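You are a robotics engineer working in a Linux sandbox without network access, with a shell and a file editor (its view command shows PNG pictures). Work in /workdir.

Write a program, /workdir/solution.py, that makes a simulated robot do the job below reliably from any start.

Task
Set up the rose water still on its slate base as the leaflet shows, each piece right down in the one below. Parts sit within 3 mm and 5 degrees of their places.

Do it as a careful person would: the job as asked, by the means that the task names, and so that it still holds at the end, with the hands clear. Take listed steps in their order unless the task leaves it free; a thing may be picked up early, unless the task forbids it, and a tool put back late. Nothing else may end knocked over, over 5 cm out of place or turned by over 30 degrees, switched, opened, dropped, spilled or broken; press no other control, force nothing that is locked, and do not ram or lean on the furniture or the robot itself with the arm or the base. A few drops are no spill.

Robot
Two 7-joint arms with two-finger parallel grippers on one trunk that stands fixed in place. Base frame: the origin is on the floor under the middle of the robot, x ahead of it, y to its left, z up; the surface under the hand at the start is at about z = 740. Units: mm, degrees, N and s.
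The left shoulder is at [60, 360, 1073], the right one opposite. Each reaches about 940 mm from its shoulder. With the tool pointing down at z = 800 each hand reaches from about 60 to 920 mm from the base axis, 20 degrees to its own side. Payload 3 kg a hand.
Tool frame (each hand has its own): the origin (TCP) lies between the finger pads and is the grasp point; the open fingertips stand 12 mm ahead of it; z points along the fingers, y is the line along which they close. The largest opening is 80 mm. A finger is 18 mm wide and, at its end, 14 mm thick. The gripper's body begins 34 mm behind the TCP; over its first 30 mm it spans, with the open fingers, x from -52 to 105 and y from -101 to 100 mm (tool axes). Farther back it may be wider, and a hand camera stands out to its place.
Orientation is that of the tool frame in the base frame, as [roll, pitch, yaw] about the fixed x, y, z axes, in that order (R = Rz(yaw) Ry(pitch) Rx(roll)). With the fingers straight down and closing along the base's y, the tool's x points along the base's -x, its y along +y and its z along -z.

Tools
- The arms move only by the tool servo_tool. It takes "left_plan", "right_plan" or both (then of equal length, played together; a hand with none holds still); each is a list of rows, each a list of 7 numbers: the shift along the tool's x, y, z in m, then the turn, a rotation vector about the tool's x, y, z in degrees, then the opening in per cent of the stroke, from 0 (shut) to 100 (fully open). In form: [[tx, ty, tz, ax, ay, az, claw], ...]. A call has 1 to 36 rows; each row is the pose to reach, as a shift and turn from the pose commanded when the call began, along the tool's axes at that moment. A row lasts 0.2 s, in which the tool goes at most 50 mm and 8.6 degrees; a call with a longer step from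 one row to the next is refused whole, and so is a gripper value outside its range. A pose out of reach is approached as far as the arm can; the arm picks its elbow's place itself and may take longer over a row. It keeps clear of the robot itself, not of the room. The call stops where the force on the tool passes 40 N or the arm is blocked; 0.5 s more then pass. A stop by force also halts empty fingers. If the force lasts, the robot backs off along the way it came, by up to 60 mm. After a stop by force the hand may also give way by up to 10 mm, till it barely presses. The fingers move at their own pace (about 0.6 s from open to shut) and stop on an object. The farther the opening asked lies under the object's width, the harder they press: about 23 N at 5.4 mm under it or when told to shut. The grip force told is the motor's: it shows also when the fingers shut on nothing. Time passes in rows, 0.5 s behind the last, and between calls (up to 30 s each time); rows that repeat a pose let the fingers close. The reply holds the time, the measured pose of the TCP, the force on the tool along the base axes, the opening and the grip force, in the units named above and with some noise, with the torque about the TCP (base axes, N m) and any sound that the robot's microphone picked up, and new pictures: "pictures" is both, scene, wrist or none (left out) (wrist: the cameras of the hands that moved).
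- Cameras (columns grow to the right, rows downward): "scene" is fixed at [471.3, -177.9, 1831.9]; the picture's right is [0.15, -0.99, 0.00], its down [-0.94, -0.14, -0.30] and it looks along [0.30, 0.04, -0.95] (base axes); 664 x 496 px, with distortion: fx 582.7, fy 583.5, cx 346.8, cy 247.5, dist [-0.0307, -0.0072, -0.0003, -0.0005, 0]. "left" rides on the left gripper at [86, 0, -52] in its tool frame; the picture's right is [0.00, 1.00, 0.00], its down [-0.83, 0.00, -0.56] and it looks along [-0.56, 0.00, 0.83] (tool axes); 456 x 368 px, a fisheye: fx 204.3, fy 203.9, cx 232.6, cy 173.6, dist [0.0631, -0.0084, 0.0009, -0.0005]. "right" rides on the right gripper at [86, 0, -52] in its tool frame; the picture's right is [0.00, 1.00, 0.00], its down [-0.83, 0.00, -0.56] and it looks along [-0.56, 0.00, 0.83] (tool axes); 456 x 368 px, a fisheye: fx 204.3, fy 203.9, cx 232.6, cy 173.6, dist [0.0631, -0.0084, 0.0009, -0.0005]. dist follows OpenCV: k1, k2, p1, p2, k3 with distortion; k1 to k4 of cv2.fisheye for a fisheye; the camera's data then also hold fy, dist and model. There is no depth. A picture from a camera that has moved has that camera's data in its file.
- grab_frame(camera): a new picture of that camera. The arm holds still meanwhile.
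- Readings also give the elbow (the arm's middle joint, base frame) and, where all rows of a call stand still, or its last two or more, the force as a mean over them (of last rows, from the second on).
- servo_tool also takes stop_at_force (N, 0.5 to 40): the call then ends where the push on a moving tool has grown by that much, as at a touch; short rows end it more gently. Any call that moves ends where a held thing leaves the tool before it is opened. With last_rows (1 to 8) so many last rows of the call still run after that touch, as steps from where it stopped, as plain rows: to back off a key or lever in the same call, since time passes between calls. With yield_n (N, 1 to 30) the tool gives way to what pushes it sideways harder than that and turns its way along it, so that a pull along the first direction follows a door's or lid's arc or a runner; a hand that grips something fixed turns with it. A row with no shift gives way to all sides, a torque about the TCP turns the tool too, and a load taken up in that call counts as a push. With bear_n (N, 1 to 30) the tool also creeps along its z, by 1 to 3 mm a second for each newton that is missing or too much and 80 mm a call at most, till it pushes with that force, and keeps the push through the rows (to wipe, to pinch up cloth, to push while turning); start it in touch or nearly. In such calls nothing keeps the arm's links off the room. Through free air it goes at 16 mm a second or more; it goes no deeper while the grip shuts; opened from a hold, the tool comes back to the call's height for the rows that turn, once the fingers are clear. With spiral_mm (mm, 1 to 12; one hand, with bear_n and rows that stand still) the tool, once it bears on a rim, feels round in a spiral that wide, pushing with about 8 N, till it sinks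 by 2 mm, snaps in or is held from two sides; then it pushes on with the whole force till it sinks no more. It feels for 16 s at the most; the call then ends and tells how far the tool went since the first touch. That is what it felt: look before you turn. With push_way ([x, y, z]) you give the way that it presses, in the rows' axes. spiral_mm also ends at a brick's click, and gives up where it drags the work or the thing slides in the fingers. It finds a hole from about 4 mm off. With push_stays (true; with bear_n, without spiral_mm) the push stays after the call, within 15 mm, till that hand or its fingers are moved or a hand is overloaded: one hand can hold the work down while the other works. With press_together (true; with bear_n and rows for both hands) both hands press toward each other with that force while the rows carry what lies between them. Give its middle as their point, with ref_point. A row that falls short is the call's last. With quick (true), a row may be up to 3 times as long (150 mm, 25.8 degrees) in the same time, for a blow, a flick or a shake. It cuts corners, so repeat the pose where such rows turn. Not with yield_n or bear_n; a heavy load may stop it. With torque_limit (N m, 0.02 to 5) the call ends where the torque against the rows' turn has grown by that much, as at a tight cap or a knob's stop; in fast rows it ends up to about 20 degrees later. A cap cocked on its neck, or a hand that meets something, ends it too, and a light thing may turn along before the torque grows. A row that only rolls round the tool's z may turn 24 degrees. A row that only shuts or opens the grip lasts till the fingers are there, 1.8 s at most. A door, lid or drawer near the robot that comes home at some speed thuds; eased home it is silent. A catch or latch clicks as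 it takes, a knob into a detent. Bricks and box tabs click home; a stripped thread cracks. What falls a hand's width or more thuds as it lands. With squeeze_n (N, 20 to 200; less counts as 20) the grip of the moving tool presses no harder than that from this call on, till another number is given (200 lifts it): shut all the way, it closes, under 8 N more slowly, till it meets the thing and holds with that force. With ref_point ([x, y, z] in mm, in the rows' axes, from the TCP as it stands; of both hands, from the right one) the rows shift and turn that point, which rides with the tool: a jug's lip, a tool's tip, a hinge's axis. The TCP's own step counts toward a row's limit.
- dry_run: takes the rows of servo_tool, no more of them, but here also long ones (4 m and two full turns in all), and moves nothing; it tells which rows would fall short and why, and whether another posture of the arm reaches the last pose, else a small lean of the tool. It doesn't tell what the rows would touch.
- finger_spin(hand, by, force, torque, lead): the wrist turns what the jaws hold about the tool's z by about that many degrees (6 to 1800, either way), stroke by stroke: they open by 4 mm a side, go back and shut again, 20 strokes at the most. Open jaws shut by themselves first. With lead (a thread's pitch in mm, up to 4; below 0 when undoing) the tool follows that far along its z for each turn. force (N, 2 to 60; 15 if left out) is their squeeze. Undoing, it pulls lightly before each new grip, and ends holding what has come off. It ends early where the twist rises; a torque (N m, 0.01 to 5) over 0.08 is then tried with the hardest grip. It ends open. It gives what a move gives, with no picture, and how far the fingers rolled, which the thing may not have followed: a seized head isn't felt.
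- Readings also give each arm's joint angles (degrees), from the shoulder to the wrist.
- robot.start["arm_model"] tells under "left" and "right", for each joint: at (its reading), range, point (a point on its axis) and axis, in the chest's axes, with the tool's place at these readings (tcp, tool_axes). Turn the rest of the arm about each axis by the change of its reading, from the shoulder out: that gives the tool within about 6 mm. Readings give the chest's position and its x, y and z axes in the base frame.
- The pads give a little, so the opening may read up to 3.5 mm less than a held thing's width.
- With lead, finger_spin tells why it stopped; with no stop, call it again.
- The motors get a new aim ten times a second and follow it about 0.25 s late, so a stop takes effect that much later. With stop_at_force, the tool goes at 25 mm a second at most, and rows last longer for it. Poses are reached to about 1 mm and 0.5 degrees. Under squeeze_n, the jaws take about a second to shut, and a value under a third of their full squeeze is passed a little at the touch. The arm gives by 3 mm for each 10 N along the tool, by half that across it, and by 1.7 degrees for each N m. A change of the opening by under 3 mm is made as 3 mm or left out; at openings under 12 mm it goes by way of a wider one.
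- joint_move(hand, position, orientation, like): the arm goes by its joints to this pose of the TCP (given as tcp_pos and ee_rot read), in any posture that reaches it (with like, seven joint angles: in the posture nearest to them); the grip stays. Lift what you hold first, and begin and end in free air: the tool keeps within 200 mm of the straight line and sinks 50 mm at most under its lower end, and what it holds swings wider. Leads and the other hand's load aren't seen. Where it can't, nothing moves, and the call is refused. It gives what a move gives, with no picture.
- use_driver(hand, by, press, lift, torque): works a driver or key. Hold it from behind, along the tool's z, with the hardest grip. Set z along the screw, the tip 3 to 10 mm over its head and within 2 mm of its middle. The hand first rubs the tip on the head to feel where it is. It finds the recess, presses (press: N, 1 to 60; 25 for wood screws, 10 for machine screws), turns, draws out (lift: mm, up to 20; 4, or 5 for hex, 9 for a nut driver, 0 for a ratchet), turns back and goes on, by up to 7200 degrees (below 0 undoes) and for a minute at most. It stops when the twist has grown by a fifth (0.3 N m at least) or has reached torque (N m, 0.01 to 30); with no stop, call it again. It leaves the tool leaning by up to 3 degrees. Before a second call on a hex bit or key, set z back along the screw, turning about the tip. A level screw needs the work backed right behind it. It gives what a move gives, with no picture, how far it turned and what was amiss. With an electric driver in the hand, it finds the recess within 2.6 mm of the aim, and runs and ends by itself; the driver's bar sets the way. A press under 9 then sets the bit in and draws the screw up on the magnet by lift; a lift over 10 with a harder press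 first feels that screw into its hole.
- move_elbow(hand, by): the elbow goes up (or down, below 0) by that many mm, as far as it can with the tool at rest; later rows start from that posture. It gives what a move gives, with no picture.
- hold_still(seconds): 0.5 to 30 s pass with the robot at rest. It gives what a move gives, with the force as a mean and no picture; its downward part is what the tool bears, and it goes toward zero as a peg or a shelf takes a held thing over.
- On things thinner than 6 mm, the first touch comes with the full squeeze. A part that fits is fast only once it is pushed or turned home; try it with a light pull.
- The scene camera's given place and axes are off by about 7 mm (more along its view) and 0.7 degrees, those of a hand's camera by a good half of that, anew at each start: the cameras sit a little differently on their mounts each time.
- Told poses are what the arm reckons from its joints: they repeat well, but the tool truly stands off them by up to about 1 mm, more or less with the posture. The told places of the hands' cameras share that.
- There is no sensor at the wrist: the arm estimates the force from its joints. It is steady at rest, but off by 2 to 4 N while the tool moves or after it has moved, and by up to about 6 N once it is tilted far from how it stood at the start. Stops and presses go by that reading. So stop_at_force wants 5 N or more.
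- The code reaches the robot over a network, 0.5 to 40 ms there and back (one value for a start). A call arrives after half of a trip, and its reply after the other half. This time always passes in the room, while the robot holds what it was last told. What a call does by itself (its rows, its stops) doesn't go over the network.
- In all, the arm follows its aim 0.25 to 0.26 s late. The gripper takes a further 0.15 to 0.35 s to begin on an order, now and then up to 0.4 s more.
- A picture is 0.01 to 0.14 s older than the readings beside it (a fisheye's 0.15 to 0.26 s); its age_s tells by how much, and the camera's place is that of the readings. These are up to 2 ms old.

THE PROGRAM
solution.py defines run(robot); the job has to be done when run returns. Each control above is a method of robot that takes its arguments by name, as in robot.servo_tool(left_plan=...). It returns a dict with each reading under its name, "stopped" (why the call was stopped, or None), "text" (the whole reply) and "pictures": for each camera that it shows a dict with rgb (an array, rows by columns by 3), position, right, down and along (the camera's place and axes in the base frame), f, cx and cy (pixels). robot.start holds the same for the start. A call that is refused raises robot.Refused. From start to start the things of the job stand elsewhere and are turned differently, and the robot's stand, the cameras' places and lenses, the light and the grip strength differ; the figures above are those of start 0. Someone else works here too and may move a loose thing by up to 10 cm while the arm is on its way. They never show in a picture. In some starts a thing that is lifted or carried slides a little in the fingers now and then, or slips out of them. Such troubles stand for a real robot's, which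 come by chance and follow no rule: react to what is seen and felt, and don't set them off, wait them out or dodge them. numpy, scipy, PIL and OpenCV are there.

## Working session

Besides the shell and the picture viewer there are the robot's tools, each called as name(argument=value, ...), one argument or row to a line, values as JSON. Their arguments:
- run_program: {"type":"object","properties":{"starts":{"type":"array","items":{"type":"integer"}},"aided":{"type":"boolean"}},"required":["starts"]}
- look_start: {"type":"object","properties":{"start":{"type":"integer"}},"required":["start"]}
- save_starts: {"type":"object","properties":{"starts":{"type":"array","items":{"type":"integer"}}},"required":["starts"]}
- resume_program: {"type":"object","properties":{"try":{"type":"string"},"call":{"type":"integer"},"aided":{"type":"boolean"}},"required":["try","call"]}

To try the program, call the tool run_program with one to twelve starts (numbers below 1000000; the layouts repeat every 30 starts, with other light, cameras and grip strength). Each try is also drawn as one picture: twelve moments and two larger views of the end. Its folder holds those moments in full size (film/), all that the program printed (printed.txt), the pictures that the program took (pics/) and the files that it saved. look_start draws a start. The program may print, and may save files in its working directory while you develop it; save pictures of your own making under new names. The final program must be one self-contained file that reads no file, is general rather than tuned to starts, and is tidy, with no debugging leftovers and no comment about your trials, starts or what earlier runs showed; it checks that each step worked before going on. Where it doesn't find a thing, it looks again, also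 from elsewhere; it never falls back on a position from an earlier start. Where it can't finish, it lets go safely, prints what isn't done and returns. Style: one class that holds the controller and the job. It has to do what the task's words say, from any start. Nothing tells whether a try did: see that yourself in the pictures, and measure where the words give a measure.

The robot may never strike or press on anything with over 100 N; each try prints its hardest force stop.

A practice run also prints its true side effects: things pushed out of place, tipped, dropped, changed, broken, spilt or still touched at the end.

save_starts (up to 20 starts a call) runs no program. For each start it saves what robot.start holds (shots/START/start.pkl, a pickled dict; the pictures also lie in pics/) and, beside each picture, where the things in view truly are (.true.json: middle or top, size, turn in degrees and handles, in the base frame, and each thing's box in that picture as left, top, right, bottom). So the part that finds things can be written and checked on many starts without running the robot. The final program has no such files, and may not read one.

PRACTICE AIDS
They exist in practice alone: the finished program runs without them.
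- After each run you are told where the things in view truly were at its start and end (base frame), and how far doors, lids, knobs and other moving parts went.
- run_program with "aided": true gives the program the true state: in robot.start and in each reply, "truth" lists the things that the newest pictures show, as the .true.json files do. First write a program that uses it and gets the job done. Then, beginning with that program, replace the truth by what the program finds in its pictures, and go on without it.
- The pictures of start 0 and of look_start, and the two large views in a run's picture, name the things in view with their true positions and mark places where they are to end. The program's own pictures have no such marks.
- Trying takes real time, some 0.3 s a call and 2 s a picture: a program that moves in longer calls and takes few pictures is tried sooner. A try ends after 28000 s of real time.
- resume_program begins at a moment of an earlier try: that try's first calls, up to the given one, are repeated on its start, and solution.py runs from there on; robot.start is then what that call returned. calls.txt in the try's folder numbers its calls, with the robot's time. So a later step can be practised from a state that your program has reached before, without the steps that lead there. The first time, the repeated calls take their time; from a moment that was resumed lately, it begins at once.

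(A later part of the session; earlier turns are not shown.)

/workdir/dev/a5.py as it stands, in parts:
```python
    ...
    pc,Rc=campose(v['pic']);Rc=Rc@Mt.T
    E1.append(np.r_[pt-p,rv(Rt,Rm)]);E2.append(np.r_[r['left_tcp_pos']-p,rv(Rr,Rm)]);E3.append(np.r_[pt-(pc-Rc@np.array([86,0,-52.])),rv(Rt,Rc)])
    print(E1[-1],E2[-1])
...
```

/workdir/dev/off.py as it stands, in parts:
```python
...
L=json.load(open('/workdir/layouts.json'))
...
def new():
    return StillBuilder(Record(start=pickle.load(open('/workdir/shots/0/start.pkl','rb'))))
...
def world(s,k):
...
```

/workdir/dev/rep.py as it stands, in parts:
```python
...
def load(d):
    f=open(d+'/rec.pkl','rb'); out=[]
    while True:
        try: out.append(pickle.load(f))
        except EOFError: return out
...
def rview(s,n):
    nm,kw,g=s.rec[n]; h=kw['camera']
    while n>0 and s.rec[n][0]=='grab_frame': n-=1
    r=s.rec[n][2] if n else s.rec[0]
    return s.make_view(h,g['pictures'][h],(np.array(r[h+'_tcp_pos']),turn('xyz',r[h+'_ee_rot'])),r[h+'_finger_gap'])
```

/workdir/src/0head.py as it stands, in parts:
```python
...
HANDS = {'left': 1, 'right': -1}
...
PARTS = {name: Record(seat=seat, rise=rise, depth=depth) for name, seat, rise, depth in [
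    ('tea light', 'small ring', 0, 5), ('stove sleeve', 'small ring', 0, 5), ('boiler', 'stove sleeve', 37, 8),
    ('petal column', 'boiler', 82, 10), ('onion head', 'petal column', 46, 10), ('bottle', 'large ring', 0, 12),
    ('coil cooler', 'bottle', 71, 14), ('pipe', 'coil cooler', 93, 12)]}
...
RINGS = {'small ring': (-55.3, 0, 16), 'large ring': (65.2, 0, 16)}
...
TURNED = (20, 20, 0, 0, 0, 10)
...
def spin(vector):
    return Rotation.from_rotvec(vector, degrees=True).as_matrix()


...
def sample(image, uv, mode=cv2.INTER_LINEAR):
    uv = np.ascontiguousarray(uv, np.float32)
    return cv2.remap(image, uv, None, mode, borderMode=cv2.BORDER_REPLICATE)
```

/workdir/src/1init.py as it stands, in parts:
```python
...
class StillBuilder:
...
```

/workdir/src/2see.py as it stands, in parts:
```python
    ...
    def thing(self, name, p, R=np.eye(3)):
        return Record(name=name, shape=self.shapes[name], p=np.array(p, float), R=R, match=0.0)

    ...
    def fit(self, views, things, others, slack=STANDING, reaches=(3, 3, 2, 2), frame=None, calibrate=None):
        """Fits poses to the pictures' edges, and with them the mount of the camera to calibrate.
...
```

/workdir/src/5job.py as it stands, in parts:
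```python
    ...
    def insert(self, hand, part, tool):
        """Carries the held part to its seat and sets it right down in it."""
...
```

```bash
cd /workdir/runs; for s in 2 4 9 6; do echo == $s; cat 012_start$s/log.txt | cut -c1-170; done; grep -h "tea li grip" 01[12]_*/log.txt
```

```text
== 2
 31/14   50s tea li plan   [610.2 99.3 740.0] left lean -0 cost 2.7 yaw -72->-72 
 33/15   60s tea li hover  d[1.3 -1.5 -0.0] r[-0.0 -0.0 0.0] m0.80 n82
 36/16   69s tea li grip   d[0.6 -2.8 -0.0] r[-0.0 -0.0 -0.0] m0.64 n41 at[612.1 95.0 740.0] gap 33.4 80.0
 38/16   73s !! the fingers did not close on the tea light
 55/24   93s tea li plan   [611.9 98.5 740.0] left lean 0 cost 2.7 yaw -108->-108 
 58/25  106s tea li hover  d[-1.8 -1.5 -0.0] r[-0.0 0.0 -0.0] m0.57 n82
 61/26  114s tea li grip   d[-0.7 -2.0 -0.0] r[0.0 -0.0 -0.0] m0.53 n33 at[609.4 94.9 740.0] gap 31.9 80.0
 63/26  118s !! the fingers did not close on the tea light
 80/34  140s tea li plan   [612.0 98.3 740.0] left lean 0 cost 2.7 yaw -108->-108 
 83/35  152s tea li hover  d[0.2 -1.3 -0.0] r[0.0 -0.0 -0.0] m0.52 n83
 86/36  161s tea li grip   d[-0.7 -3.6 -0.0] r[0.0 -0.0 -0.0] m0.42 n34 at[611.6 93.4 740.0] gap 31.3 80.0
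 88/36  165s !! the fingers did not close on the tea light
105/44  187s tea li plan   [614.6 97.5 740.0] left lean 0 cost 2.7 yaw -108->-108 
   call 106 stopped in row 11 (right hand): the arm was blocked; the commanded pose is now the measured one
106/44  194s !! the right arm met something on its way
   call 107 stopped in row 2 (right hand): the arm was blocked (forearm on something outside); the commanded pose is now the measured one
cpu 24 {'left': [-0.69, 1.47, -4.24, -0.05, 0.83, -0.12], 'right': [0.97, 0.86, -4.06, -0.23, 0.17, -0.09]}
== 4
 31/14   47s !! no way was found to move the tea light
 48/22   79s !! no way was found to move the tea light
 66/30  114s !! no way was found to move the tea light
   call 67 stopped in row 11 (right hand): the arm was blocked; the commanded pose is now the measured one
 67/30  127s !! the right arm met something on its way
   call 68 stopped in row 2 (right hand): the arm was blocked (forearm on something outside); the commanded pose is now the measured one
cpu 37 {'left': [4.37, 4.66, 0.29, -0.36, 0.23, -0.51], 'right': [-0.38, 0.33, -5.06, 0.1, -0.14, 0.24]}
== 9
 31/14   46s tea li plan   [666.4 20.6 740.0] left lean -0 cost 0.7 yaw -12->-12 
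 33/15   56s tea li hover  d[1.5 -1.0 0.0] r[-0.0 -0.0 0.0] m0.78 n82
 36/16   65s tea li grip   d[1.7 -0.2 0.0] r[-0.0 -0.0 0.0] m0.47 n49 at[669.6 19.4 740.0] gap 36.7 79.9
 43/19   73s tea li load   d[0.0 0.1 0.1] r[-0.1 -0.6 0.0] m0.76 n50
 43/19   73s small  seat   d[0.7 0.0 0.0] r[0.0 -0.0 -0.0] m0.70 n255
 45/19   78s tea li press  d[0.6 -0.3 0.1] r[0.0 0.0 -0.0] m0.76 n50
 48/20   82s tea li placed d[-0.4 -0.1 0.0] r[0.0 -0.0 0.0] m0.53 n69 at[776.3 64.7 756.0]
 48/20   82s tea li free   d[-2.1 -0.0 3.0] r[-0.4 -0.5 0.0] m0.83 n69
 48/20   82s !! the tea light does not sit right
 65/28  102s !! not found: tea light
 83/36  128s !! not found: tea light
101/44  154s !! not found: tea light
cpu 23 {'left': [-2.36, 3.22, 4.48, -0.1, -0.02, 0.08], 'right': [5.22, 3.41, 4.51, -0.36, -0.08, -0.17]}
== 6
 31/14   48s tea li plan   [854.6 -94.2 740.0] right lean -18 cost 2.8 yaw 204->204 
 35/15   68s tea li hover  d[-2.2 -1.6 -0.0] r[-0.0 0.0 -0.0] m0.76 n81
 38/16   77s tea li grip   d[-1.7 -0.6 -0.0] r[0.0 -0.0 0.0] m0.88 n57 at[850.7 -96.3 740.0] gap 80.0 36.1
 45/19   85s tea li load   d[-0.1 -0.1 0.2] r[0.1 -0.2 -0.0] m0.75 n57
 45/19   85s small  seat   d[-2.6 -0.0 0.0] r[-0.0 -0.0 -0.0] m0.72 n168
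 47/19   89s tea li press  d[-0.2 0.1 4.0] r[0.1 -0.0 0.0] m0.75 n57
 49/20   91s tea li load   d[0.2 -0.1 -0.1] r[0.1 -0.2 -0.0] m0.85 n58
 49/20   91s small  seat   d[-0.0 0.0 0.0] r[-0.0 -0.0 -0.0] m0.76 n153
 51/20   96s tea li press  d[-0.0 -0.0 0.4] r[0.2 -0.3 0.0] m0.85 n58
 54/21   99s tea li placed d[0.8 0.2 -0.0] r[-0.0 0.0 0.0] m0.85 n73 at[737.0 -50.1 756.0]
 54/21   99s tea li free   d[0.9 0.2 -0.1] r[-0.1 0.1 0.0] m0.85 n74
 54/21   99s stove  plan   [612.4 -33.0 740.0] right lean -0 cost 0.0 yaw 72->72 
 56/22  105s stove  hover  d[1.0 2.2 0.0] r[0.0 -0.0 0.0] m0.68 n236
 59/23  113s stove  grip   d[0.7 0.4 0.0] r[-0.0 0.0 -0.0] m0.42 n129 at[614.1 -30.4 740.0] gap 80.0 58.2
 66/26  120s stove  load   d[-0.2 -0.3 0.1] r[-0.3 0.1 0.0] m0.44 n128
 66/26  120s small  seat   d[3.6 2.7 0.0] r[-0.0 0.0 -0.0] m0.65 n135
 68/26  126s stove  press  d[-0.1 0.1 -0.0] r[-0.4 0.2 0.0] m0.44 n128
 71/27  130s stove  placed d[-0.3 -0.4 0.1] r[0.0 0.0 -0.0] m0.54 n204 at[739.5 -48.0 756.1]
 71/27  130s stove  free   d[-0.5 -1.8 1.2] r[-0.8 -0.0 0.0] m0.59 n204
 71/27  130s boiler plan   [729.5 136.1 740.0] left lean 6 cost 0.2 yaw -24->-24 
 74/28  139s boiler hover  d[-0.5 0.2 0.0] r[-0.0 -0.0 -0.0] m0.59 n213
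 77/29  145s boiler grip   d[0.9 -1.1 0.0] r[0.0 -0.0 0.0] m0.43 n193 at[729.8 135.1 740.0] gap 58.9 73.1
 84/32  153s boiler load   d[-0.4 0.3 0.8] r[-0.0 -0.1 -0.0] m0.51 n187
 84/32  153s stove  seat   d[-1.3 -2.0 0.0] r[-0.0 0.0 0.0] m0.34 n365
 84/32  153s !! the stove sleeve is not where it was
 86/33  156s boiler load   d[-0.6 0.3 0.4] r[0.0 0.1 0.0] m0.52 n186
107/41  186s boiler plan   [729.4 134.2 740.0] left lean 6 cost 0.2 yaw -24->-24 
110/42  198s boiler hover  d[0.3 0.8 0.0] r[-0.0 -0.0 -0.0] m0.56 n212
113/43  204s boiler grip   d[1.3 -1.0 0.0] r[0.0 -0.0 -0.0] m0.41 n195 at[731.0 134.0 740.0] gap 59.1 80.0
120/46  212s boiler load   d[0.3 0.0 0.1] r[-0.2 -0.5 0.0] m0.48 n191
120/46  212s stove  seat   d[0.8 0.7 -0.0] r[-0.0 -0.0 0.0] m0.30 n359
120/46  212s !! the stove sleeve is not where it was
122/47  215s boiler load   d[0.2 0.0 0.4] r[-0.1 -0.2 -0.0] m0.50 n191
143/55  246s !! not found: bottle
161/63  273s boiler plan   [728.4 133.9 740.0] left lean 6 cost 0.2 yaw -24->-24 
164/64  284s boiler hover  d[6.2 0.0 -0.0] r[-0.0 0.0 0.0] m0.12 n213
164/64  284s !! the boiler is not where it was
cpu 26 {'left': [0.15, -1.08, 5.32, -0.2, 0.04, 0.18], 'right': [3.92, 5.4, 10.22, 0.16, 0.17, -0.56]}
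 37/16   76s tea li grip   d[-1.7 0.5 0.0] r[0.0 0.0 -0.0] m0.90 n51 at[867.7 222.2 740.0] gap 36.0 80.1
 36/16   66s tea li grip   d[1.7 -0.5 -0.0] r[-0.0 -0.0 0.0] m0.66 n46 at[832.0 159.6 740.0] gap 34.8 80.1
 37/16   75s tea li grip   d[-1.3 1.2 0.0] r[-0.0 0.0 0.0] m0.87 n57 at[867.3 223.0 740.0] gap 35.9 80.1
 36/16   67s tea li grip   d[3.1 -0.4 -0.0] r[0.0 -0.0 -0.0] m0.64 n50 at[594.8 -78.6 740.0] gap 36.5 80.0
 36/16   69s tea li grip   d[0.6 -2.8 -0.0] r[-0.0 -0.0 -0.0] m0.64 n41 at[612.1 95.0 740.0] gap 33.4 80.0
 61/26  114s tea li grip   d[-0.7 -2.0 -0.0] r[0.0 -0.0 -0.0] m0.53 n33 at[609.4 94.9 740.0] gap 31.9 80.0
 86/36  161s tea li grip   d[-0.7 -3.6 -0.0] r[0.0 -0.0 -0.0] m0.42 n34 at[611.6 93.4 740.0] gap 31.3 80.0
 36/16   66s tea li grip   d[1.3 -0.5 -0.0] r[-0.0 -0.0 0.0] m0.68 n46 at[831.2 158.6 740.0] gap 34.8 80.1
 38/16   77s tea li grip   d[-1.7 -0.6 -0.0] r[0.0 -0.0 0.0] m0.88 n57 at[850.7 -96.3 740.0] gap 80.0 36.1
 36/16   66s tea li grip   d[-0.9 -1.2 0.0] r[-0.0 -0.0 0.0] m0.81 n57 at[598.0 120.8 740.0] gap 36.3 80.0
 36/16   65s tea li grip   d[1.7 -0.2 0.0] r[-0.0 -0.0 0.0] m0.47 n49 at[669.6 19.4 740.0] gap 36.7 79.9
```

```bash
cd /workdir; ls runs/012_start2/pics | grep png | tr '\n' ' '; python3 - <<'E'
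import sys; sys.path.insert(0,'dev')
from rep import *
for st,a,b in ((2,33,39),(2,59,63),(7,33,38)):
    rec=load('runs/012_start%d'%st)
    for n in range(a,b):
        nm,kw,r=rec[n]
        if nm!='grab_frame': print(st,n,r['text'][:60].replace('\n',' '),r['left_tcp_pos'],r['left_contact_force'],r['left_finger_gap'],r['left_gripper_force'],r.get('sound'),r['stopped'])
print(rec[35][2]['text']); print(rec[35][2].keys())
E
```

```text
000_left.png 000_right.png 000_scene.png 003_left.png 006_left.png 008_left.png 010_left.png 014_right.png 016_right.png 019_right.png 021_right.png 024_right.png 026_right.png 029_right.png 033_left.png 035_left.png 038_left.png 041_left.png 045_left.png 050_left.png 053_left.png 055_left.png 057_left.png 061_right.png 063_right.png 066_right.png 068_right.png 072_left.png 076_left.png 081_left.png 083_left.png 085_left.png 087_left.png 091_right.png 093_right.png 096_right.png 098_right.png 102_left.png 106_left.png 111_left.png 113_left.png 115_left.png 117_left.png 121_right.png 123_right.png 125_right.png 127_right.png 2 34 time_s: 67.5 left_tcp_pos: [611.5, 97.6, 758.5] left_ee_rot: [611.5, 97.6, 758.5] [2.2, -0.6, 2.6] 52.1 0.2 None None
2 35 time_s: 69.3 left_tcp_pos: [611.4, 97.5, 758.6] left_ee_rot: [611.4, 97.5, 758.6] [2.3, -0.6, 2.9] 33.4 39.1 None None
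2 37 time_s: 70.7 left_tcp_pos: [611.4, 97.5, 758.6] left_ee_rot: [611.4, 97.5, 758.6] [2.3, -0.8, 2.9] 58.4 0.0 None None
2 38 time_s: 72.8 left_tcp_pos: [612.0, 97.3, 818.3] left_ee_rot: [612.0, 97.3, 818.3] [0.1, -0.6, -2.0] 58.4 0.1 None None
2 59 time_s: 113.0 left_tcp_pos: [609.5, 97.4, 758.5] left_ee_rot [609.5, 97.4, 758.5] [1.4, -2.7, 2.0] 52.1 0.0 None None
2 60 time_s: 114.3 left_tcp_pos: [609.5, 97.3, 758.6] left_ee_rot [609.5, 97.3, 758.6] [1.4, -2.8, 2.0] 31.9 44.8 None None
2 62 time_s: 115.5 left_tcp_pos: [609.5, 97.4, 758.6] left_ee_rot [609.5, 97.4, 758.6] [1.5, -2.8, 2.0] 57.8 0.0 None None
7 34 time_s: 64.1 left_tcp_pos: [598.5, 121.9, 759.3] left_ee_rot [598.5, 121.9, 759.3] [0.0, -1.2, -0.1] 51.9 0.0 None None
7 35 time_s: 65.6 left_tcp_pos: [598.3, 122.4, 759.3] left_ee_rot [598.3, 122.4, 759.3] [-1.8, -1.5, -0.3] 36.3 31.0 None None
7 37 time_s: 67.4 left_tcp_pos: [597.9, 121.8, 775.0] left_ee_rot [597.9, 121.8, 775.0] [-0.1, -1.5, -0.2] 36.3 30.9 None None
time_s: 65.6
left_tcp_pos: [598.3, 122.4, 759.3]
left_ee_rot: [-179.7, -6.1, 120.0]
left_contact_force: [-1.8, -1.5, -0.3]
left_mean force: [-1.24, -1.39, -0.15]
left_torque: [0.23, -0.06, 0.05]
left_finger_gap: 36.3
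left_gripper_force: 31.0
left_joint angles: [24.7, 38.5, -0.5, 112.5, -5.3, 34.3, -31.1]
left_elbow: [297.2, 251.1, 1269.0]
right_tcp_pos: [397.7, -368.1, 1079.2]
right_ee_rot: [-179.8, 0.0, 178.1]
right_contact_force: [-0.9, -1.2, -1.7]
right_mean force: [-0.95, -1.27, -1.66]
right_torque: [0.08, -0.14, -0.09]
right_finger_gap: 80.0
right_gripper_force: 0.2
right_joint angles: [15.8, -40.2, -15.5, 153.1, -11.0, 66.4, 10.2]
right_elbow: [-72.0, -420.0, 1366.0]
left joints allow a turn about the tool's z of: [210.0, -190.0]
chest position: [-0.0, -0.1, 1073.1]
chest axes: [[1.0, 0.0, 0.0], [0.0, 1.0, 0.0], [0.0, 0.0, 1.0]]
dict_keys(['stopped', 'text', 'time_s', 'left_tcp_pos', 'left_ee_rot', 'left_contact_force', 'left_mean force', 'left_torque', 'left_finger_gap', 'left_gripper_force', 'left_joint angles', 'left_elbow', 'right_tcp_pos', 'right_ee_rot', 'right_contact_force', 'right_mean force', 'right_torque', 'right_finger_gap', 'right_gripper_force', 'right_joint angles', 'right_elbow', "left joints allow a turn about the tool's z of", 'chest position', 'chest axes', 'pictures'])
```

```bash
cd /workdir; python3 - <<'E'
import sys; sys.path.insert(0,'dev')
from rep import *
for st in (2,4):
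    rec=load('runs/012_start%d'%st); last=None
    for n in range(1,len(rec)):
        nm,kw,r=rec[n]
        if nm!='grab_frame' and 'right_plan' in kw and (st==2 or n>55): print(st,n,r['right_tcp_pos'],r['right_ee_rot'][2],r['right_elbow'],r['right_joint angles'],(r['stopped'] or '')[:20])
print(json.dumps(L['2']['tea light']))
E
```

```text
2 1 [399.6, -370.2, 1080.3] 178.3 [-71.0, -396.2, 1370.0] [9.3, -38.9, -10.0, 152.8, -6.8, 66.0, 6.0] 
2 11 [640.8, -379.8, 1000.5] 179.9 [195.1, -353.2, 1369.9] [11.0, 10.0, -13.4, 116.9, 2.7, 53.1, -3.7] 
2 13 [769.1, -319.9, 999.5] -179.7 [297.8, -323.9, 1293.1] [12.7, 33.2, -12.2, 82.4, 7.1, 65.3, -0.9] 
2 15 [751.0, -69.9, 1001.7] -179.9 [306.0, -244.9, 1254.0] [27.1, 41.7, -6.8, 67.4, 5.1, 71.2, 20.3] 
2 17 [639.3, -149.8, 999.8] 179.6 [211.1, -294.0, 1355.0] [27.7, 15.7, -8.3, 108.9, 2.7, 55.4, 18.6] 
2 19 [730.8, 18.0, 899.9] -75.4 [331.0, -229.2, 1198.9] [23.0, 52.8, 10.3, 63.6, -9.1, 64.3, -71.3] 
2 21 [729.9, 18.6, 899.9] -150.9 [321.0, -210.0, 1201.1] [30.3, 52.4, -1.4, 63.6, 1.4, 64.2, -0.3] 
2 23 [731.6, 17.6, 900.2] 134.5 [310.0, -192.1, 1198.9] [37.3, 53.0, -12.9, 63.6, 11.5, 64.3, 69.9] 
2 25 [401.2, -370.0, 1082.2] 178.5 [-66.2, -450.1, 1360.9] [23.7, -41.3, -22.6, 152.0, -16.0, 67.9, 14.0] 
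2 48 [640.6, -380.2, 955.0] -179.9 [216.0, -323.7, 1358.0] [28.8, 15.9, -31.9, 118.8, 11.1, 48.2, -9.7] 
2 50 [769.9, -320.5, 954.7] -180.0 [307.0, -290.2, 1275.1] [24.5, 38.5, -27.7, 84.5, 19.1, 61.7, -7.1] 
2 52 [750.5, -69.5, 955.1] -180.0 [299.9, -215.0, 1239.9] [37.2, 45.4, -21.5, 70.7, 16.3, 66.8, 15.2] 
2 54 [639.1, -150.1, 954.6] -180.0 [215.8, -256.8, 1341.0] [45.0, 21.2, -27.0, 110.7, 12.2, 51.0, 11.9] 
2 56 [399.8, -369.8, 1079.6] 178.1 [-63.1, -479.8, 1351.0] [30.8, -43.9, -28.9, 152.3, -21.0, 69.0, 18.8] 
2 73 [639.7, -378.9, 908.5] -179.9 [238.0, -295.1, 1339.1] [35.7, 22.9, -38.7, 119.7, 20.5, 44.2, -15.8] 
2 75 [770.5, -320.7, 911.9] -179.9 [317.0, -272.9, 1255.2] [28.2, 43.4, -32.4, 85.3, 25.6, 58.8, -10.7] 
2 77 [749.7, -69.8, 908.9] -180.0 [299.9, -193.1, 1219.9] [42.8, 50.3, -29.7, 72.4, 25.1, 63.6, 11.1] 
2 79 [639.8, -150.3, 910.3] -180.0 [224.0, -226.9, 1322.3] [51.8, 27.4, -34.0, 111.6, 20.7, 47.0, 6.4] 
2 81 [400.2, -368.4, 1081.2] 178.2 [-55.9, -513.2, 1337.1] [38.6, -47.2, -34.9, 151.7, -26.3, 71.5, 23.8] 
2 98 [639.1, -379.6, 998.4] 179.9 [200.0, -292.9, 1361.0] [52.1, 17.6, -57.1, 116.4, 17.6, 55.5, -14.0] 
2 100 [770.1, -319.9, 1000.6] -180.0 [299.1, -259.0, 1271.8] [36.0, 41.4, -45.2, 81.0, 29.9, 69.8, -12.2] 
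2 102 [748.9, -69.9, 1000.1] -180.0 [284.9, -191.0, 1239.1] [47.7, 47.7, -39.9, 67.3, 29.3, 74.6, 9.9] 
2 104 [640.2, -150.7, 1000.3] -180.0 [190.1, -226.9, 1342.1] [65.8, 23.7, -51.0, 107.8, 21.6, 58.7, 5.7] 
2 106 [421.8, -350.5, 1070.1] 178.7 [-20.1, -537.2, 1336.1] [49.2, -46.3, -42.4, 149.8, -31.5, 69.9, 29.6] stopped in row 11 (r
2 107 [413.7, -354.5, 1070.6] 178.8 [-31.1, -526.1, 1339.0] [45.2, -45.7, -39.3, 150.8, -29.3, 70.0, 27.4] stopped in row 2 (ri
4 59 [639.3, -380.7, 909.3] 179.6 [238.0, -298.0, 1340.2] [34.8, 22.5, -38.0, 119.9, 20.0, 44.0, -15.3] 
4 61 [770.4, -320.6, 910.2] 180.0 [316.7, -277.0, 1256.8] [26.8, 42.8, -30.4, 85.8, 23.9, 57.8, -9.8] 
4 63 [749.6, -70.6, 910.8] -179.9 [301.1, -198.0, 1221.9] [41.4, 49.6, -27.7, 72.4, 23.5, 63.5, 11.6] 
4 65 [640.4, -148.4, 910.0] -179.9 [225.2, -227.0, 1321.0] [51.2, 27.5, -33.3, 111.1, 20.4, 47.3, 6.6] 
4 67 [433.4, -335.5, 1047.6] 178.8 [-8.0, -482.9, 1368.1] [41.4, -36.1, -35.4, 150.9, -23.7, 61.6, 24.3] stopped in row 11 (r
4 68 [431.4, -336.8, 1047.3] 178.9 [-12.3, -470.8, 1372.2] [37.5, -35.2, -31.9, 151.3, -21.3, 61.0, 22.3] stopped in row 2 (ri
{"name": "tea light", "centre": [611.0, 99.0, 748.0], "size": [38.0, 38.0, 16.0], "yaw": 102.0, "tilt": 0, "foot_top_z": [740.0, 756.0], "box": [382, 278, 407, 303]}
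```

```bash
cd /workdir/dev; cat > a2.py <<'E'
from rep import *
import re
for st in (1,25,2,4,6,7,9,10):
    d='/workdir/runs/012_start%d'%st
    s=new(); s.rec=load(d); W=world(s,st)
    on=eval(open(d+'/log.txt').read().strip().split('\n')[-1].split(' ',2)[2])
    views=[rview(s,n) for n in range(1,35) if s.rec[n][0]=='grab_frame']
    for h in HANDS:
        V=[v for v in views if v.hand==h]; s.mount[h]=np.array(on[h])
        T=[s.thing(t.name,t.p,t.R) for n,t in W.items() if n in PARTS or n in RINGS or n in('slate',)]
        s.fit(V,T,T,(.4,.4,0,0,0,.3),(4,3,3,2,2),calibrate=h)
        tcp=lambda m:(lambda v:(( np.array([0,0,0.])+v.tool[0]-(v.p+v.R@m[:3]))@(v.R@spin(m[3:]))))(V[0])
        print(st,h,np.array(on[h]),s.mount[h],'tcp err in cam',tcp(np.array(on[h]))-tcp(s.mount[h]), 'slate m %.2f'%[t for t in T if t.name=='slate'][0].match)
E
time python3 a2.py
```

```text
1 left [ 2.08  3.49 -2.56  0.2  -0.15 -0.  ] [ 3.04  3.01 -1.31  0.22 -0.38 -0.1 ] tcp err in cam [ 0.65 -0.5   1.25] slate m 0.84
1 right [ 1.31  3.73 -5.48 -0.25  0.22  0.23] [ 1.39  3.28 -4.67 -0.2   0.09  0.33] tcp err in cam [-0.21 -0.53  0.83] slate m 0.76
25 left [-3.58  2.13  0.23 -0.32  0.14  0.47] [-2.96  3.29  0.92  0.07  0.15  0.11] tcp err in cam [0.88 0.51 0.96] slate m 0.78
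25 right [ 0.09 -0.51  1.03 -0.15  0.32 -0.03] [-0.47 -1.24  1.91 -0.23  0.44 -0.04] tcp err in cam [-0.38 -0.6   0.81] slate m 0.83
2 left [-0.69  1.47 -4.24 -0.05  0.83 -0.12] [-0.08  0.65 -3.68 -0.05  0.61 -0.02] tcp err in cam [ 0.16 -0.82  0.57] slate m 0.85
2 right [ 0.97  0.86 -4.06 -0.23  0.17 -0.09] [ 0.73  1.05 -2.83 -0.07  0.18  0.02] tcp err in cam [-0.3  -0.08  1.34] slate m 0.81
4 left [ 4.37  4.66  0.29 -0.36  0.23 -0.51] [ 4.1   3.69  0.92 -0.42  0.34 -0.5 ] tcp err in cam [-0.1  -0.89  0.59] slate m 0.84
4 right [-0.38  0.33 -5.06  0.1  -0.14  0.24] [-0.72 -0.1  -3.83  0.14 -0.01  0.15] tcp err in cam [-0.06 -0.5   1.26] slate m 0.84
6 left [ 0.15 -1.08  5.32 -0.2   0.04  0.18] [ 0.31 -1.74  6.02 -0.11  0.12  0.11] tcp err in cam [ 0.33 -0.79  0.77] slate m 0.72
6 right [ 3.92  5.4  10.22  0.16  0.17 -0.56] [ 5.04  4.28 10.84  0.02 -0.15 -0.21] tcp err in cam [ 0.44 -0.94  0.51] slate m 0.75
7 left [-2.   -0.48 -6.04 -0.36 -0.11  0.1 ] [-1.02 -0.13 -4.6  -0.26 -0.35  0.03] tcp err in cam [0.63 0.17 1.52] slate m 0.82
7 right [-0.27  1.48  5.98  0.02 -0.09 -0.1 ] [-0.75  2.02  7.42  0.18 -0.13  0.02] tcp err in cam [-0.62  0.3   1.55] slate m 0.77
9 left [-2.36  3.22  4.48 -0.1  -0.02  0.08] [-2.41  2.69  5.63 -0.11  0.05  0.19] tcp err in cam [-0.02 -0.51  1.14] slate m 0.73
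9 right [ 5.22  3.41  4.51 -0.36 -0.08 -0.17] [ 4.53  4.27  5.83 -0.15 -0.03  0.1 ] tcp err in cam [-0.79  0.51  1.47] slate m 0.73
10 left [-4.34 -2.26 -0.17  0.17 -0.15  0.19] [-5.02 -3.12 -0.14  0.28 -0.04  0.26] tcp err in cam [-0.56 -1.02  0.11] slate m 0.76
10 right [ 2.64 -1.37 -4.58 -0.24 -0.01  0.16] [ 1.73 -1.88 -4.58 -0.09  0.08  0.25] tcp err in cam [-0.82 -0.76  0.11] slate m 0.79
real	0m19.605s
user	0m28.413s
sys	0m0.240s
```

```bash
cd /workdir/dev; cat > a3.py <<'E'
from rep import *
import collections
G=float(sys.argv[1])
def ne(view,uv,normal,reach):
    if not hasattr(view,'lin'):
        view.lin=cv2.GaussianBlur((view.picture['rgb'].astype(np.float32)/255)**G,(0,0),.7)
    off,w=NE(view,uv,normal,reach)
    if G==1: return off,w
    steps=np.arange(-2,2.01,.5)
    line=(uv+off[:,None]*normal)[:,None]+steps[:,None]*normal[:,None]
    side=np.c_[-normal[:,1],normal[:,0]][:,None]
    pr=sum(sample(view.lin,line+k*side,cv2.INTER_CUBIC) for k in(-1,0,1))/3
    sl=np.linalg.norm(pr[:,2:]-pr[:,:-2],axis=2); st=steps[1:-1]
    k=np.clip(sl.argmax(1),1,len(st)-2); i=np.arange(len(uv)); a,b,c=sl[i,k-1],sl[i,k],sl[i,k+1]
    d=st[k]+np.clip(.25*(a-c)/np.minimum(a-2*b+c,-1e-9),-.5,.5)
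    return off+d*(w>0),w
NE=StillBuilder.nearest_edge; StillBuilder.nearest_edge=staticmethod(ne)
res=collections.defaultdict(list)
for st in (1,25,2,4,6,7,9,10):
    d='/workdir/runs/012_start%d'%st
    s=new(); s.rec=load(d); W=world(s,st)
    on=eval(open(d+'/log.txt').read().strip().split('\n')[-1].split(' ',2)[2])
    views=[rview(s,n) for n in range(1,32) if s.rec[n][0]=='grab_frame']
    for h in HANDS:
        V=[v for v in views if v.hand==h]; s.mount[h]=np.array(on[h])
        T=[s.thing(t.name,t.p,t.R) for n,t in W.items() if n in PARTS or n in RINGS or n in('slate',)]
        s.fit(V,T,T,(.4,.4,0,0,0,.3),(4,3,3,2,2),calibrate=h)
        m=s.mount[h].copy()
        for t in T:
            for v in V:
                if np.linalg.norm(v.p-t.p)<260:
                    u=s.thing(t.name,t.p,t.R); s.fit([v],[u],[o for o in T if o is not t],(5,5,5,0,0,0),(2,2,2))
                    if u.seen>50 and u.match>.5: res[t.name].append(((u.p-t.p)[2],u.match))
        S=[t for t in T if t.name in RINGS or t.name=='slate']
        s.fit(V,S,[],TURNED,(3,2,2,2),calibrate=h); res['mountdiff'].append(s.mount[h]-m)
for k,v in res.items(): print(k,len(v),np.median(v,0),np.std(v,0))
E
(python3 a3.py 1 > /tmp/g1 &  python3 a3.py 2.2 > /tmp/g2; wait); cat /tmp/g1; echo; cat /tmp/g2
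```

```text
slate 47 [-1.09  0.84] [0.42 0.05]
small ring 42 [-0.35  0.94] [0.57 0.03]
large ring 46 [-0.99  0.96] [0.65 0.04]
mountdiff 16 [ 0.4   0.22 -0.74 -0.09 -0.07 -0.  ] [0.37 0.46 0.44 0.07 0.1  0.08]
petal column 5 [0.   0.73] [0.37 0.04]
bottle 13 [0.66 0.66] [0.62 0.05]
tea light 12 [0.67 0.77] [1.14 0.05]
stove sleeve 9 [-0.41  0.75] [0.85 0.04]
coil cooler 8 [-0.22  0.72] [0.72 0.05]

slate 47 [-0.67  0.82] [0.41 0.06]
small ring 42 [-0.72  0.92] [0.58 0.04]
large ring 46 [-1.24  0.91] [0.65 0.07]
mountdiff 16 [ 0.2   0.27 -0.45 -0.06 -0.03 -0.  ] [0.3  0.44 0.41 0.06 0.09 0.07]
petal column 5 [-0.22  0.64] [0.21 0.04]
bottle 13 [0.71 0.62] [0.94 0.04]
tea light 11 [-0.49  0.77] [1.06 0.05]
stove sleeve 9 [0.61 0.67] [0.44 0.04]
coil cooler 8 [-0.36  0.68] [0.59 0.05]
```

```bash
cd /workdir/runs; grep -E "coil|pipe|!!|call|onion  seat" 012_start1/log.txt | cut -c1-150; for s in 25 7 10; do echo == $s; grep -E "coil|pipe|!!|call|onion  seat" 012_start$s/log.txt | cut -c1-150; done; grep -h " load " 012*/log.txt | awk '{print}' | grep -vE "d\[-?[01]\.[0-9] -?[01]\.[0-9] -?[01]\.[0-9]\]"
```

```text
131/47  253s coil c plan   [603.4 -320.4 740.0] right lean 0 cost 0.0 yaw 60->60 
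133/48  257s coil c hover  d[-0.2 0.8 -0.0] r[0.0 -0.0 -0.0] m0.67 n245
136/49  262s coil c grip   d[-0.0 1.2 0.0] r[0.0 -0.0 -0.0] m0.54 n236 at[603.2 -318.5 740.0] gap 31.6 53.4
141/51  270s coil c load   d[-0.4 -0.8 -0.3] r[-0.1 -0.0 -0.0] m0.63 n234
143/51  277s coil c press  d[0.0 0.3 -1.8] r[-0.1 -0.0 0.0] m0.63 n234
146/52  280s coil c placed d[-0.3 -0.5 -0.2] r[0.1 -0.1 0.0] m0.68 n247 at[764.0 -64.7 826.8]
146/52  280s coil c free   d[0.1 0.1 -1.0] r[0.2 -0.2 0.0] m0.69 n245
146/52  280s pipe   plan   [745.1 -234.1 752.0] right lean 5 cost 0.4 yaw 91->93 
148/53  282s pipe   hover  d[-1.5 4.1 0.0] r[0.0 0.0 0.1] m0.69 n157
151/54  288s pipe   grip   d[-0.2 -4.3 0.0] r[-0.0 0.0 -0.1] m0.68 n70 at[743.4 -234.3 752.0] gap 31.6 7.1
156/56  295s pipe   load   d[-0.0 0.0 -0.1] r[0.0 0.0 0.0] m0.66 n70
156/56  295s onion  seat   d[-0.2 1.6 -0.0] r[0.0 0.0 -0.0] m0.59 n230
156/56  295s coil c seat   d[-0.6 0.1 -0.0] r[0.0 -0.0 0.0] m0.60 n393
158/56  299s pipe   press  d[-0.1 -0.1 12.3] r[0.2 0.2 -0.0] m0.66 n70
160/57  300s pipe   load   d[0.6 -0.1 -3.0] r[-0.1 -0.2 0.3] m0.59 n74
160/57  300s onion  seat   d[0.1 0.6 -0.0] r[0.0 0.0 -0.0] m0.56 n231
160/57  300s coil c seat   d[0.1 0.1 -0.0] r[0.0 -0.0 0.0] m0.70 n374
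162/57  305s pipe   press  d[1.0 -0.6 9.3] r[0.2 0.1 0.2] m0.59 n74
163/57  307s pipe   press2 d[0.5 -0.0 9.3] r[0.2 -0.0 0.2] m0.59 n74
165/58  309s pipe   load   d[-0.2 0.2 -0.0] r[0.1 0.1 -0.1] m0.60 n73
165/58  309s onion  seat   d[0.0 0.1 -0.0] r[0.0 -0.0 -0.0] m0.57 n234
165/58  309s coil c seat   d[-0.0 0.1 -0.0] r[0.0 -0.0 -0.0] m0.69 n374
167/58  313s pipe   press  d[-0.2 -0.3 9.1] r[0.3 0.0 0.2] m0.60 n73
168/58  316s pipe   press2 d[-0.1 0.1 9.0] r[0.5 -0.2 0.2] m0.60 n73
170/59  317s pipe   load   d[-0.1 0.2 -0.0] r[0.1 0.0 0.0] m0.60 n72
170/59  317s onion  seat   d[-0.1 -0.1 -0.0] r[0.0 0.0 0.0] m0.58 n234
170/59  317s coil c seat   d[-0.1 -0.1 -0.0] r[0.0 -0.0 -0.0] m0.69 n372
172/59  321s pipe   press  d[0.2 0.2 9.1] r[0.4 0.2 0.2] m0.60 n72
173/59  324s pipe   press2 d[0.7 0.0 9.1] r[0.5 -0.2 0.2] m0.60 n72
175/60  325s pipe   load   d[0.2 -0.2 0.0] r[-0.1 -0.1 0.2] m0.67 n72
175/60  325s onion  seat   d[-0.2 -0.1 0.0] r[-0.0 0.0 0.0] m0.56 n238
175/60  325s coil c seat   d[-0.2 0.1 -0.0] r[0.0 -0.0 -0.0] m0.73 n374
177/60  330s pipe   press  d[0.3 -0.5 9.2] r[0.2 0.2 0.3] m0.67 n72
178/60  332s pipe   press2 d[0.8 -0.1 9.2] r[0.4 -0.1 0.3] m0.67 n72
180/61  333s pipe   load   d[0.1 -0.1 -0.0] r[-0.0 -0.0 0.1] m0.68 n73
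180/61  333s onion  seat   d[0.0 0.2 -0.0] r[-0.0 0.0 0.0] m0.58 n237
180/61  333s coil c seat   d[0.1 0.1 -0.0] r[0.0 -0.0 -0.0] m0.73 n374
182/61  338s pipe   press  d[0.4 -0.4 9.2] r[-0.2 -0.0 -0.0] m0.68 n73
183/61  340s pipe   press2 d[-0.1 -0.7 9.2] r[-0.2 -0.0 0.1] m0.68 n73
185/62  342s pipe   load   d[0.0 0.0 -0.0] r[0.0 -0.0 0.1] m0.67 n71
185/62  342s onion  seat   d[-0.1 -0.5 0.0] r[-0.0 0.0 0.0] m0.57 n234
185/62  342s coil c seat   d[-0.1 -0.1 -0.0] r[0.0 -0.0 -0.0] m0.73 n376
187/62  346s pipe   press  d[-0.0 -0.6 9.2] r[-0.1 0.1 0.1] m0.67 n71
188/62  349s pipe   press2 d[0.7 0.0 9.2] r[0.1 -0.2 0.1] m0.67 n71
190/63  350s pipe   load   d[-0.0 -0.2 0.1] r[-0.1 -0.0 0.1] m0.63 n71
190/63  350s onion  seat   d[0.0 0.3 0.0] r[-0.0 0.0 0.0] m0.61 n229
190/63  350s coil c seat   d[-0.1 0.1 -0.0] r[0.0 -0.0 -0.0] m0.73 n366
192/63  354s pipe   press  d[0.2 -0.1 9.4] r[-0.2 0.1 0.3] m0.63 n71
193/63  357s pipe   press2 d[0.5 -0.2 9.3] r[-0.3 0.0 0.2] m0.63 n71
195/64  358s pipe   load   d[0.7 -0.1 -2.9] r[-0.1 -0.2 0.4] m0.60 n74
195/64  358s onion  seat   d[-0.3 -0.5 0.0] r[-0.0 0.0 0.0] m0.47 n232
195/64  358s coil c seat   d[-0.1 -0.0 -0.0] r[0.0 -0.0 -0.0] m0.73 n377
197/64  364s pipe   press  d[-0.0 0.2 6.1] r[0.1 0.2 -0.0] m0.60 n74
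198/64  366s pipe   press2 d[0.5 0.7 6.0] r[0.3 -0.0 -0.0] m0.60 n74
200/65  368s pipe   load   d[-0.2 0.1 0.1] r[0.0 0.1 -0.1] m0.61 n74
200/65  368s onion  seat   d[0.4 0.1 -0.0] r[-0.0 0.0 -0.0] m0.59 n232
200/65  368s coil c seat   d[-0.0 0.1 -0.0] r[0.0 -0.0 -0.0] m0.72 n377
202/65  371s pipe   press  d[0.3 0.9 20.0] r[0.1 0.3 0.1] m0.61 n74
203/65  374s pipe   press2 d[0.4 1.1 19.8] r[0.3 0.2 0.1] m0.61 n74
204/65  375s !! the pipe did not go into its seat
206/66  378s pipe   load   d[-0.1 0.4 -0.1] r[0.2 0.1 -0.1] m0.76 n75
228/74  413s pipe   plan   [746.9 -233.3 752.0] right lean 5 cost 0.4 yaw 90->93 
230/75  419s pipe   hover  d[-1.0 4.8 -0.0] r[-0.0 -0.0 -0.3] m0.65 n162
233/76  424s pipe   grip   d[0.8 -3.5 0.0] r[-0.0 0.0 0.1] m0.69 n68 at[746.7 -232.0 752.0] gap 79.7 7.7
238/78  432s pipe   load   d[-0.0 -0.2 0.1] r[-0.1 -0.0 0.0] m0.56 n74
238/78  432s onion  seat   d[-0.1 0.7 0.0] r[-0.0 0.0 0.0] m0.53 n232
238/78  432s coil c seat   d[-0.5 1.0 -0.0] r[-0.0 -0.0 -0.0] m0.55 n417
240/78  437s pipe   press  d[0.3 0.4 10.1] r[0.1 -0.3 -0.1] m0.56 n74
241/78  439s pipe   press2 d[-0.4 0.2 10.1] r[0.1 -0.1 -0.1] m0.56 n74
243/79  440s pipe   load   d[-0.1 -8.5 1.2] r[-6.8 -0.2 -0.9] m0.52 n101
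243/79  440s onion  seat   d[-0.5 -0.2 0.0] r[-0.0 0.0 0.0] m0.54 n234
243/79  440s coil c seat   d[0.1 0.1 -0.0] r[0.0 -0.0 -0.0] m0.62 n377
245/79  445s pipe   press  d[0.2 0.2 9.8] r[0.1 0.3 0.1] m0.52 n101
246/79  447s pipe   press2 d[0.2 0.3 9.8] r[0.2 -0.0 0.1] m0.52 n101
248/80  449s pipe   load   d[-2.6 31.4 -10.3] r[24.8 1.7 2.4] m0.60 n73
248/80  449s onion  seat   d[-0.3 -0.1 0.0] r[-0.0 0.0 0.0] m0.50 n253
248/80  449s coil c seat   d[-0.2 -0.0 -0.0] r[-0.0 -0.0 -0.0] m0.58 n416
250/80  453s pipe   press  d[-1.4 4.0 13.4] r[3.8 0.4 0.3] m0.60 n73
252/81  454s pipe   load   d[-0.3 0.1 -3.0] r[0.0 0.1 -0.0] m0.70 n73
252/81  454s onion  seat   d[0.7 0.7 0.0] r[-0.0 0.0 -0.0] m0.52 n201
252/81  454s coil c seat   d[0.3 0.0 -0.0] r[0.0 -0.0 0.0] m0.63 n362
254/81  461s pipe   press  d[-0.9 0.1 -2.3] r[3.8 0.5 0.6] m0.70 n73
257/82  464s pipe   placed d[-0.4 -0.0 -0.0] r[0.0 -0.0 0.0] m0.21 n161 at[755.9 -2.7 920.0]
257/82  464s pipe   free   d[0.6 -1.8 0.2] r[0.2 -1.0 0.0] m0.22 n160
257/82  464s !! the pipe does not sit right
275/90  490s !! not found: pipe
293/98  514s !! not found: pipe
== 25
134/49  239s coil c plan   [609.2 -177.5 750.0] right lean 0 cost 0.0 yaw 72->72 
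136/50  242s coil c hover  d[-0.1 1.4 0.0] r[-0.0 -0.0 -0.0] m0.68 n217
139/51  247s coil c grip   d[0.4 0.1 0.0] r[-0.0 -0.0 -0.0] m0.58 n177 at[609.6 -176.0 750.0] gap 31.2 53.3
146/54  255s coil c load   d[0.4 0.0 0.1] r[0.3 -0.3 0.0] m0.68 n206
148/54  262s coil c press  d[0.2 0.5 -1.7] r[-0.1 0.1 0.0] m0.68 n206
151/55  265s coil c placed d[-0.8 -0.3 -0.2] r[0.2 -0.1 0.0] m0.63 n249 at[715.2 -60.3 826.8]
151/55  265s coil c free   d[-0.9 0.6 -1.1] r[0.5 0.1 -0.0] m0.66 n249
151/55  265s pipe   plan   [764.2 -272.7 752.0] right lean 11 cost 0.8 yaw 82->89 
153/56  267s pipe   hover  d[-0.5 -1.4 0.0] r[0.0 0.0 -0.3] m0.71 n136
156/57  273s pipe   grip   d[-0.0 2.2 0.0] r[-0.0 0.0 0.2] m0.63 n80 at[763.7 -272.0 752.0] gap 31.2 6.8
163/60  283s pipe   load   d[0.1 -0.2 0.3] r[-0.2 -0.0 0.0] m0.58 n88
163/60  283s onion  seat   d[0.2 3.4 -0.0] r[0.0 0.0 -0.0] m0.50 n398
163/60  283s coil c seat   d[-0.4 0.3 -0.0] r[0.0 -0.0 0.0] m0.56 n649
165/60  290s pipe   press  d[0.1 0.4 -2.2] r[0.2 0.2 0.1] m0.58 n88
168/61  293s pipe   placed d[-0.3 -0.3 0.0] r[-0.0 -0.1 0.6] m0.69 n132 at[711.1 -0.3 920.0]
168/61  293s pipe   free   d[1.1 -2.3 1.5] r[-1.1 -1.4 -0.0] m0.70 n131
== 7
132/49  230s coil c plan   [617.8 1.3 750.0] left lean 0 cost 0.1 yaw -48->-48 
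135/50  239s coil c hover  d[0.9 0.5 0.0] r[-0.0 -0.0 0.0] m0.71 n219
138/51  244s coil c grip   d[-0.2 -1.8 0.0] r[0.0 0.0 0.0] m0.54 n203 at[618.5 -0.0 750.0] gap 53.4 68.2
143/53  250s coil c load   d[-0.2 0.6 0.6] r[-0.0 -0.1 -0.0] m0.60 n233
145/53  257s coil c press  d[0.3 -0.3 -1.5] r[0.1 -0.1 0.0] m0.60 n233
148/54  260s coil c placed d[-0.7 0.5 -0.2] r[-0.1 -0.2 0.0] m0.72 n250 at[766.7 29.1 826.8]
148/54  260s coil c free   d[-0.1 0.1 -0.8] r[-0.2 -0.4 0.0] m0.73 n250
148/54  260s pipe   plan   [791.3 -178.8 752.0] right lean 19 cost 2.2 yaw 90->86 
151/55  269s pipe   hover  d[-1.5 -1.8 0.0] r[0.0 0.0 -0.3] m0.67 n139
154/56  274s pipe   grip   d[-1.0 -0.3 0.0] r[-0.0 0.0 -0.1] m0.63 n80 at[788.8 -180.9 752.0] gap 68.2 7.0
159/58  282s pipe   load   d[0.3 0.3 0.5] r[0.0 -0.0 0.2] m0.71 n92
159/58  282s onion  seat   d[-0.7 -0.5 -0.0] r[0.0 -0.0 0.0] m0.50 n281
159/58  282s coil c seat   d[-2.2 -1.3 -0.0] r[0.0 0.0 -0.0] m0.48 n435
161/58  289s pipe   press  d[0.0 0.1 -2.9] r[0.1 0.0 0.2] m0.71 n92
164/59  292s pipe   placed d[0.1 -0.3 0.0] r[-0.0 -0.1 0.5] m0.56 n126 at[762.6 86.9 920.0]
164/59  292s pipe   free   d[0.8 -4.2 0.7] r[-0.8 -0.9 -0.0] m0.57 n121
== 10
 88/33  150s !! the stove sleeve is not where it was
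183/66  318s coil c plan   [659.6 -185.2 750.0] right lean 0 cost 0.0 yaw -12->-12 
186/67  327s coil c hover  d[0.6 0.5 0.0] r[-0.0 -0.0 -0.0] m0.62 n217
189/68  332s coil c grip   d[0.4 1.4 0.0] r[-0.0 0.0 -0.0] m0.60 n199 at[660.6 -183.3 750.0] gap 31.4 53.3
194/70  339s coil c load   d[0.4 -0.3 0.1] r[-0.2 -0.4 -0.0] m0.63 n229
196/70  345s coil c press  d[0.3 -0.3 -1.9] r[-0.0 -0.4 0.0] m0.63 n229
199/71  349s coil c placed d[-1.7 0.1 -0.2] r[-0.1 -0.2 0.0] m0.56 n249 at[703.5 64.8 826.8]
199/71  349s coil c free   d[0.1 -0.9 -1.7] r[-0.6 -0.8 0.0] m0.65 n250
199/71  349s pipe   plan   [757.6 -245.5 752.0] right lean 14 cost 3.9 yaw 94->1 
201/72  353s pipe   hover  d[-2.2 1.2 0.0] r[0.0 -0.0 -0.4] m0.81 n167
204/73  359s pipe   grip   d[-0.9 0.4 0.0] r[-0.0 -0.0 0.1] m0.67 n86 at[754.5 -243.9 752.0] gap 31.4 7.0
209/75  367s pipe   load   d[-0.2 0.3 -0.1] r[0.1 0.1 -0.1] m0.62 n98
209/75  367s onion  seat   d[-0.3 1.9 -0.0] r[0.0 0.0 -0.0] m0.57 n287
209/75  367s coil c seat   d[0.7 -0.6 -0.0] r[-0.0 -0.0 0.0] m0.64 n440
211/75  373s pipe   press  d[0.2 -0.0 -2.0] r[0.2 0.2 -0.1] m0.62 n98
214/76  377s pipe   placed d[-0.3 -1.0 -0.0] r[0.1 -0.0 -0.3] m0.73 n159 at[763.4 61.9 920.0]
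214/76  377s pipe   free   d[-1.1 -0.0 -1.0] r[0.9 -0.3 -0.0] m0.73 n150
160/57  300s pipe   load   d[0.6 -0.1 -3.0] r[-0.1 -0.2 0.3] m0.59 n74
195/64  358s pipe   load   d[0.7 -0.1 -2.9] r[-0.1 -0.2 0.4] m0.60 n74
243/79  440s pipe   load   d[-0.1 -8.5 1.2] r[-6.8 -0.2 -0.9] m0.52 n101
248/80  449s pipe   load   d[-2.6 31.4 -10.3] r[24.8 1.7 2.4] m0.60 n73
252/81  454s pipe   load   d[-0.3 0.1 -3.0] r[0.0 0.1 -0.0] m0.70 n73
```

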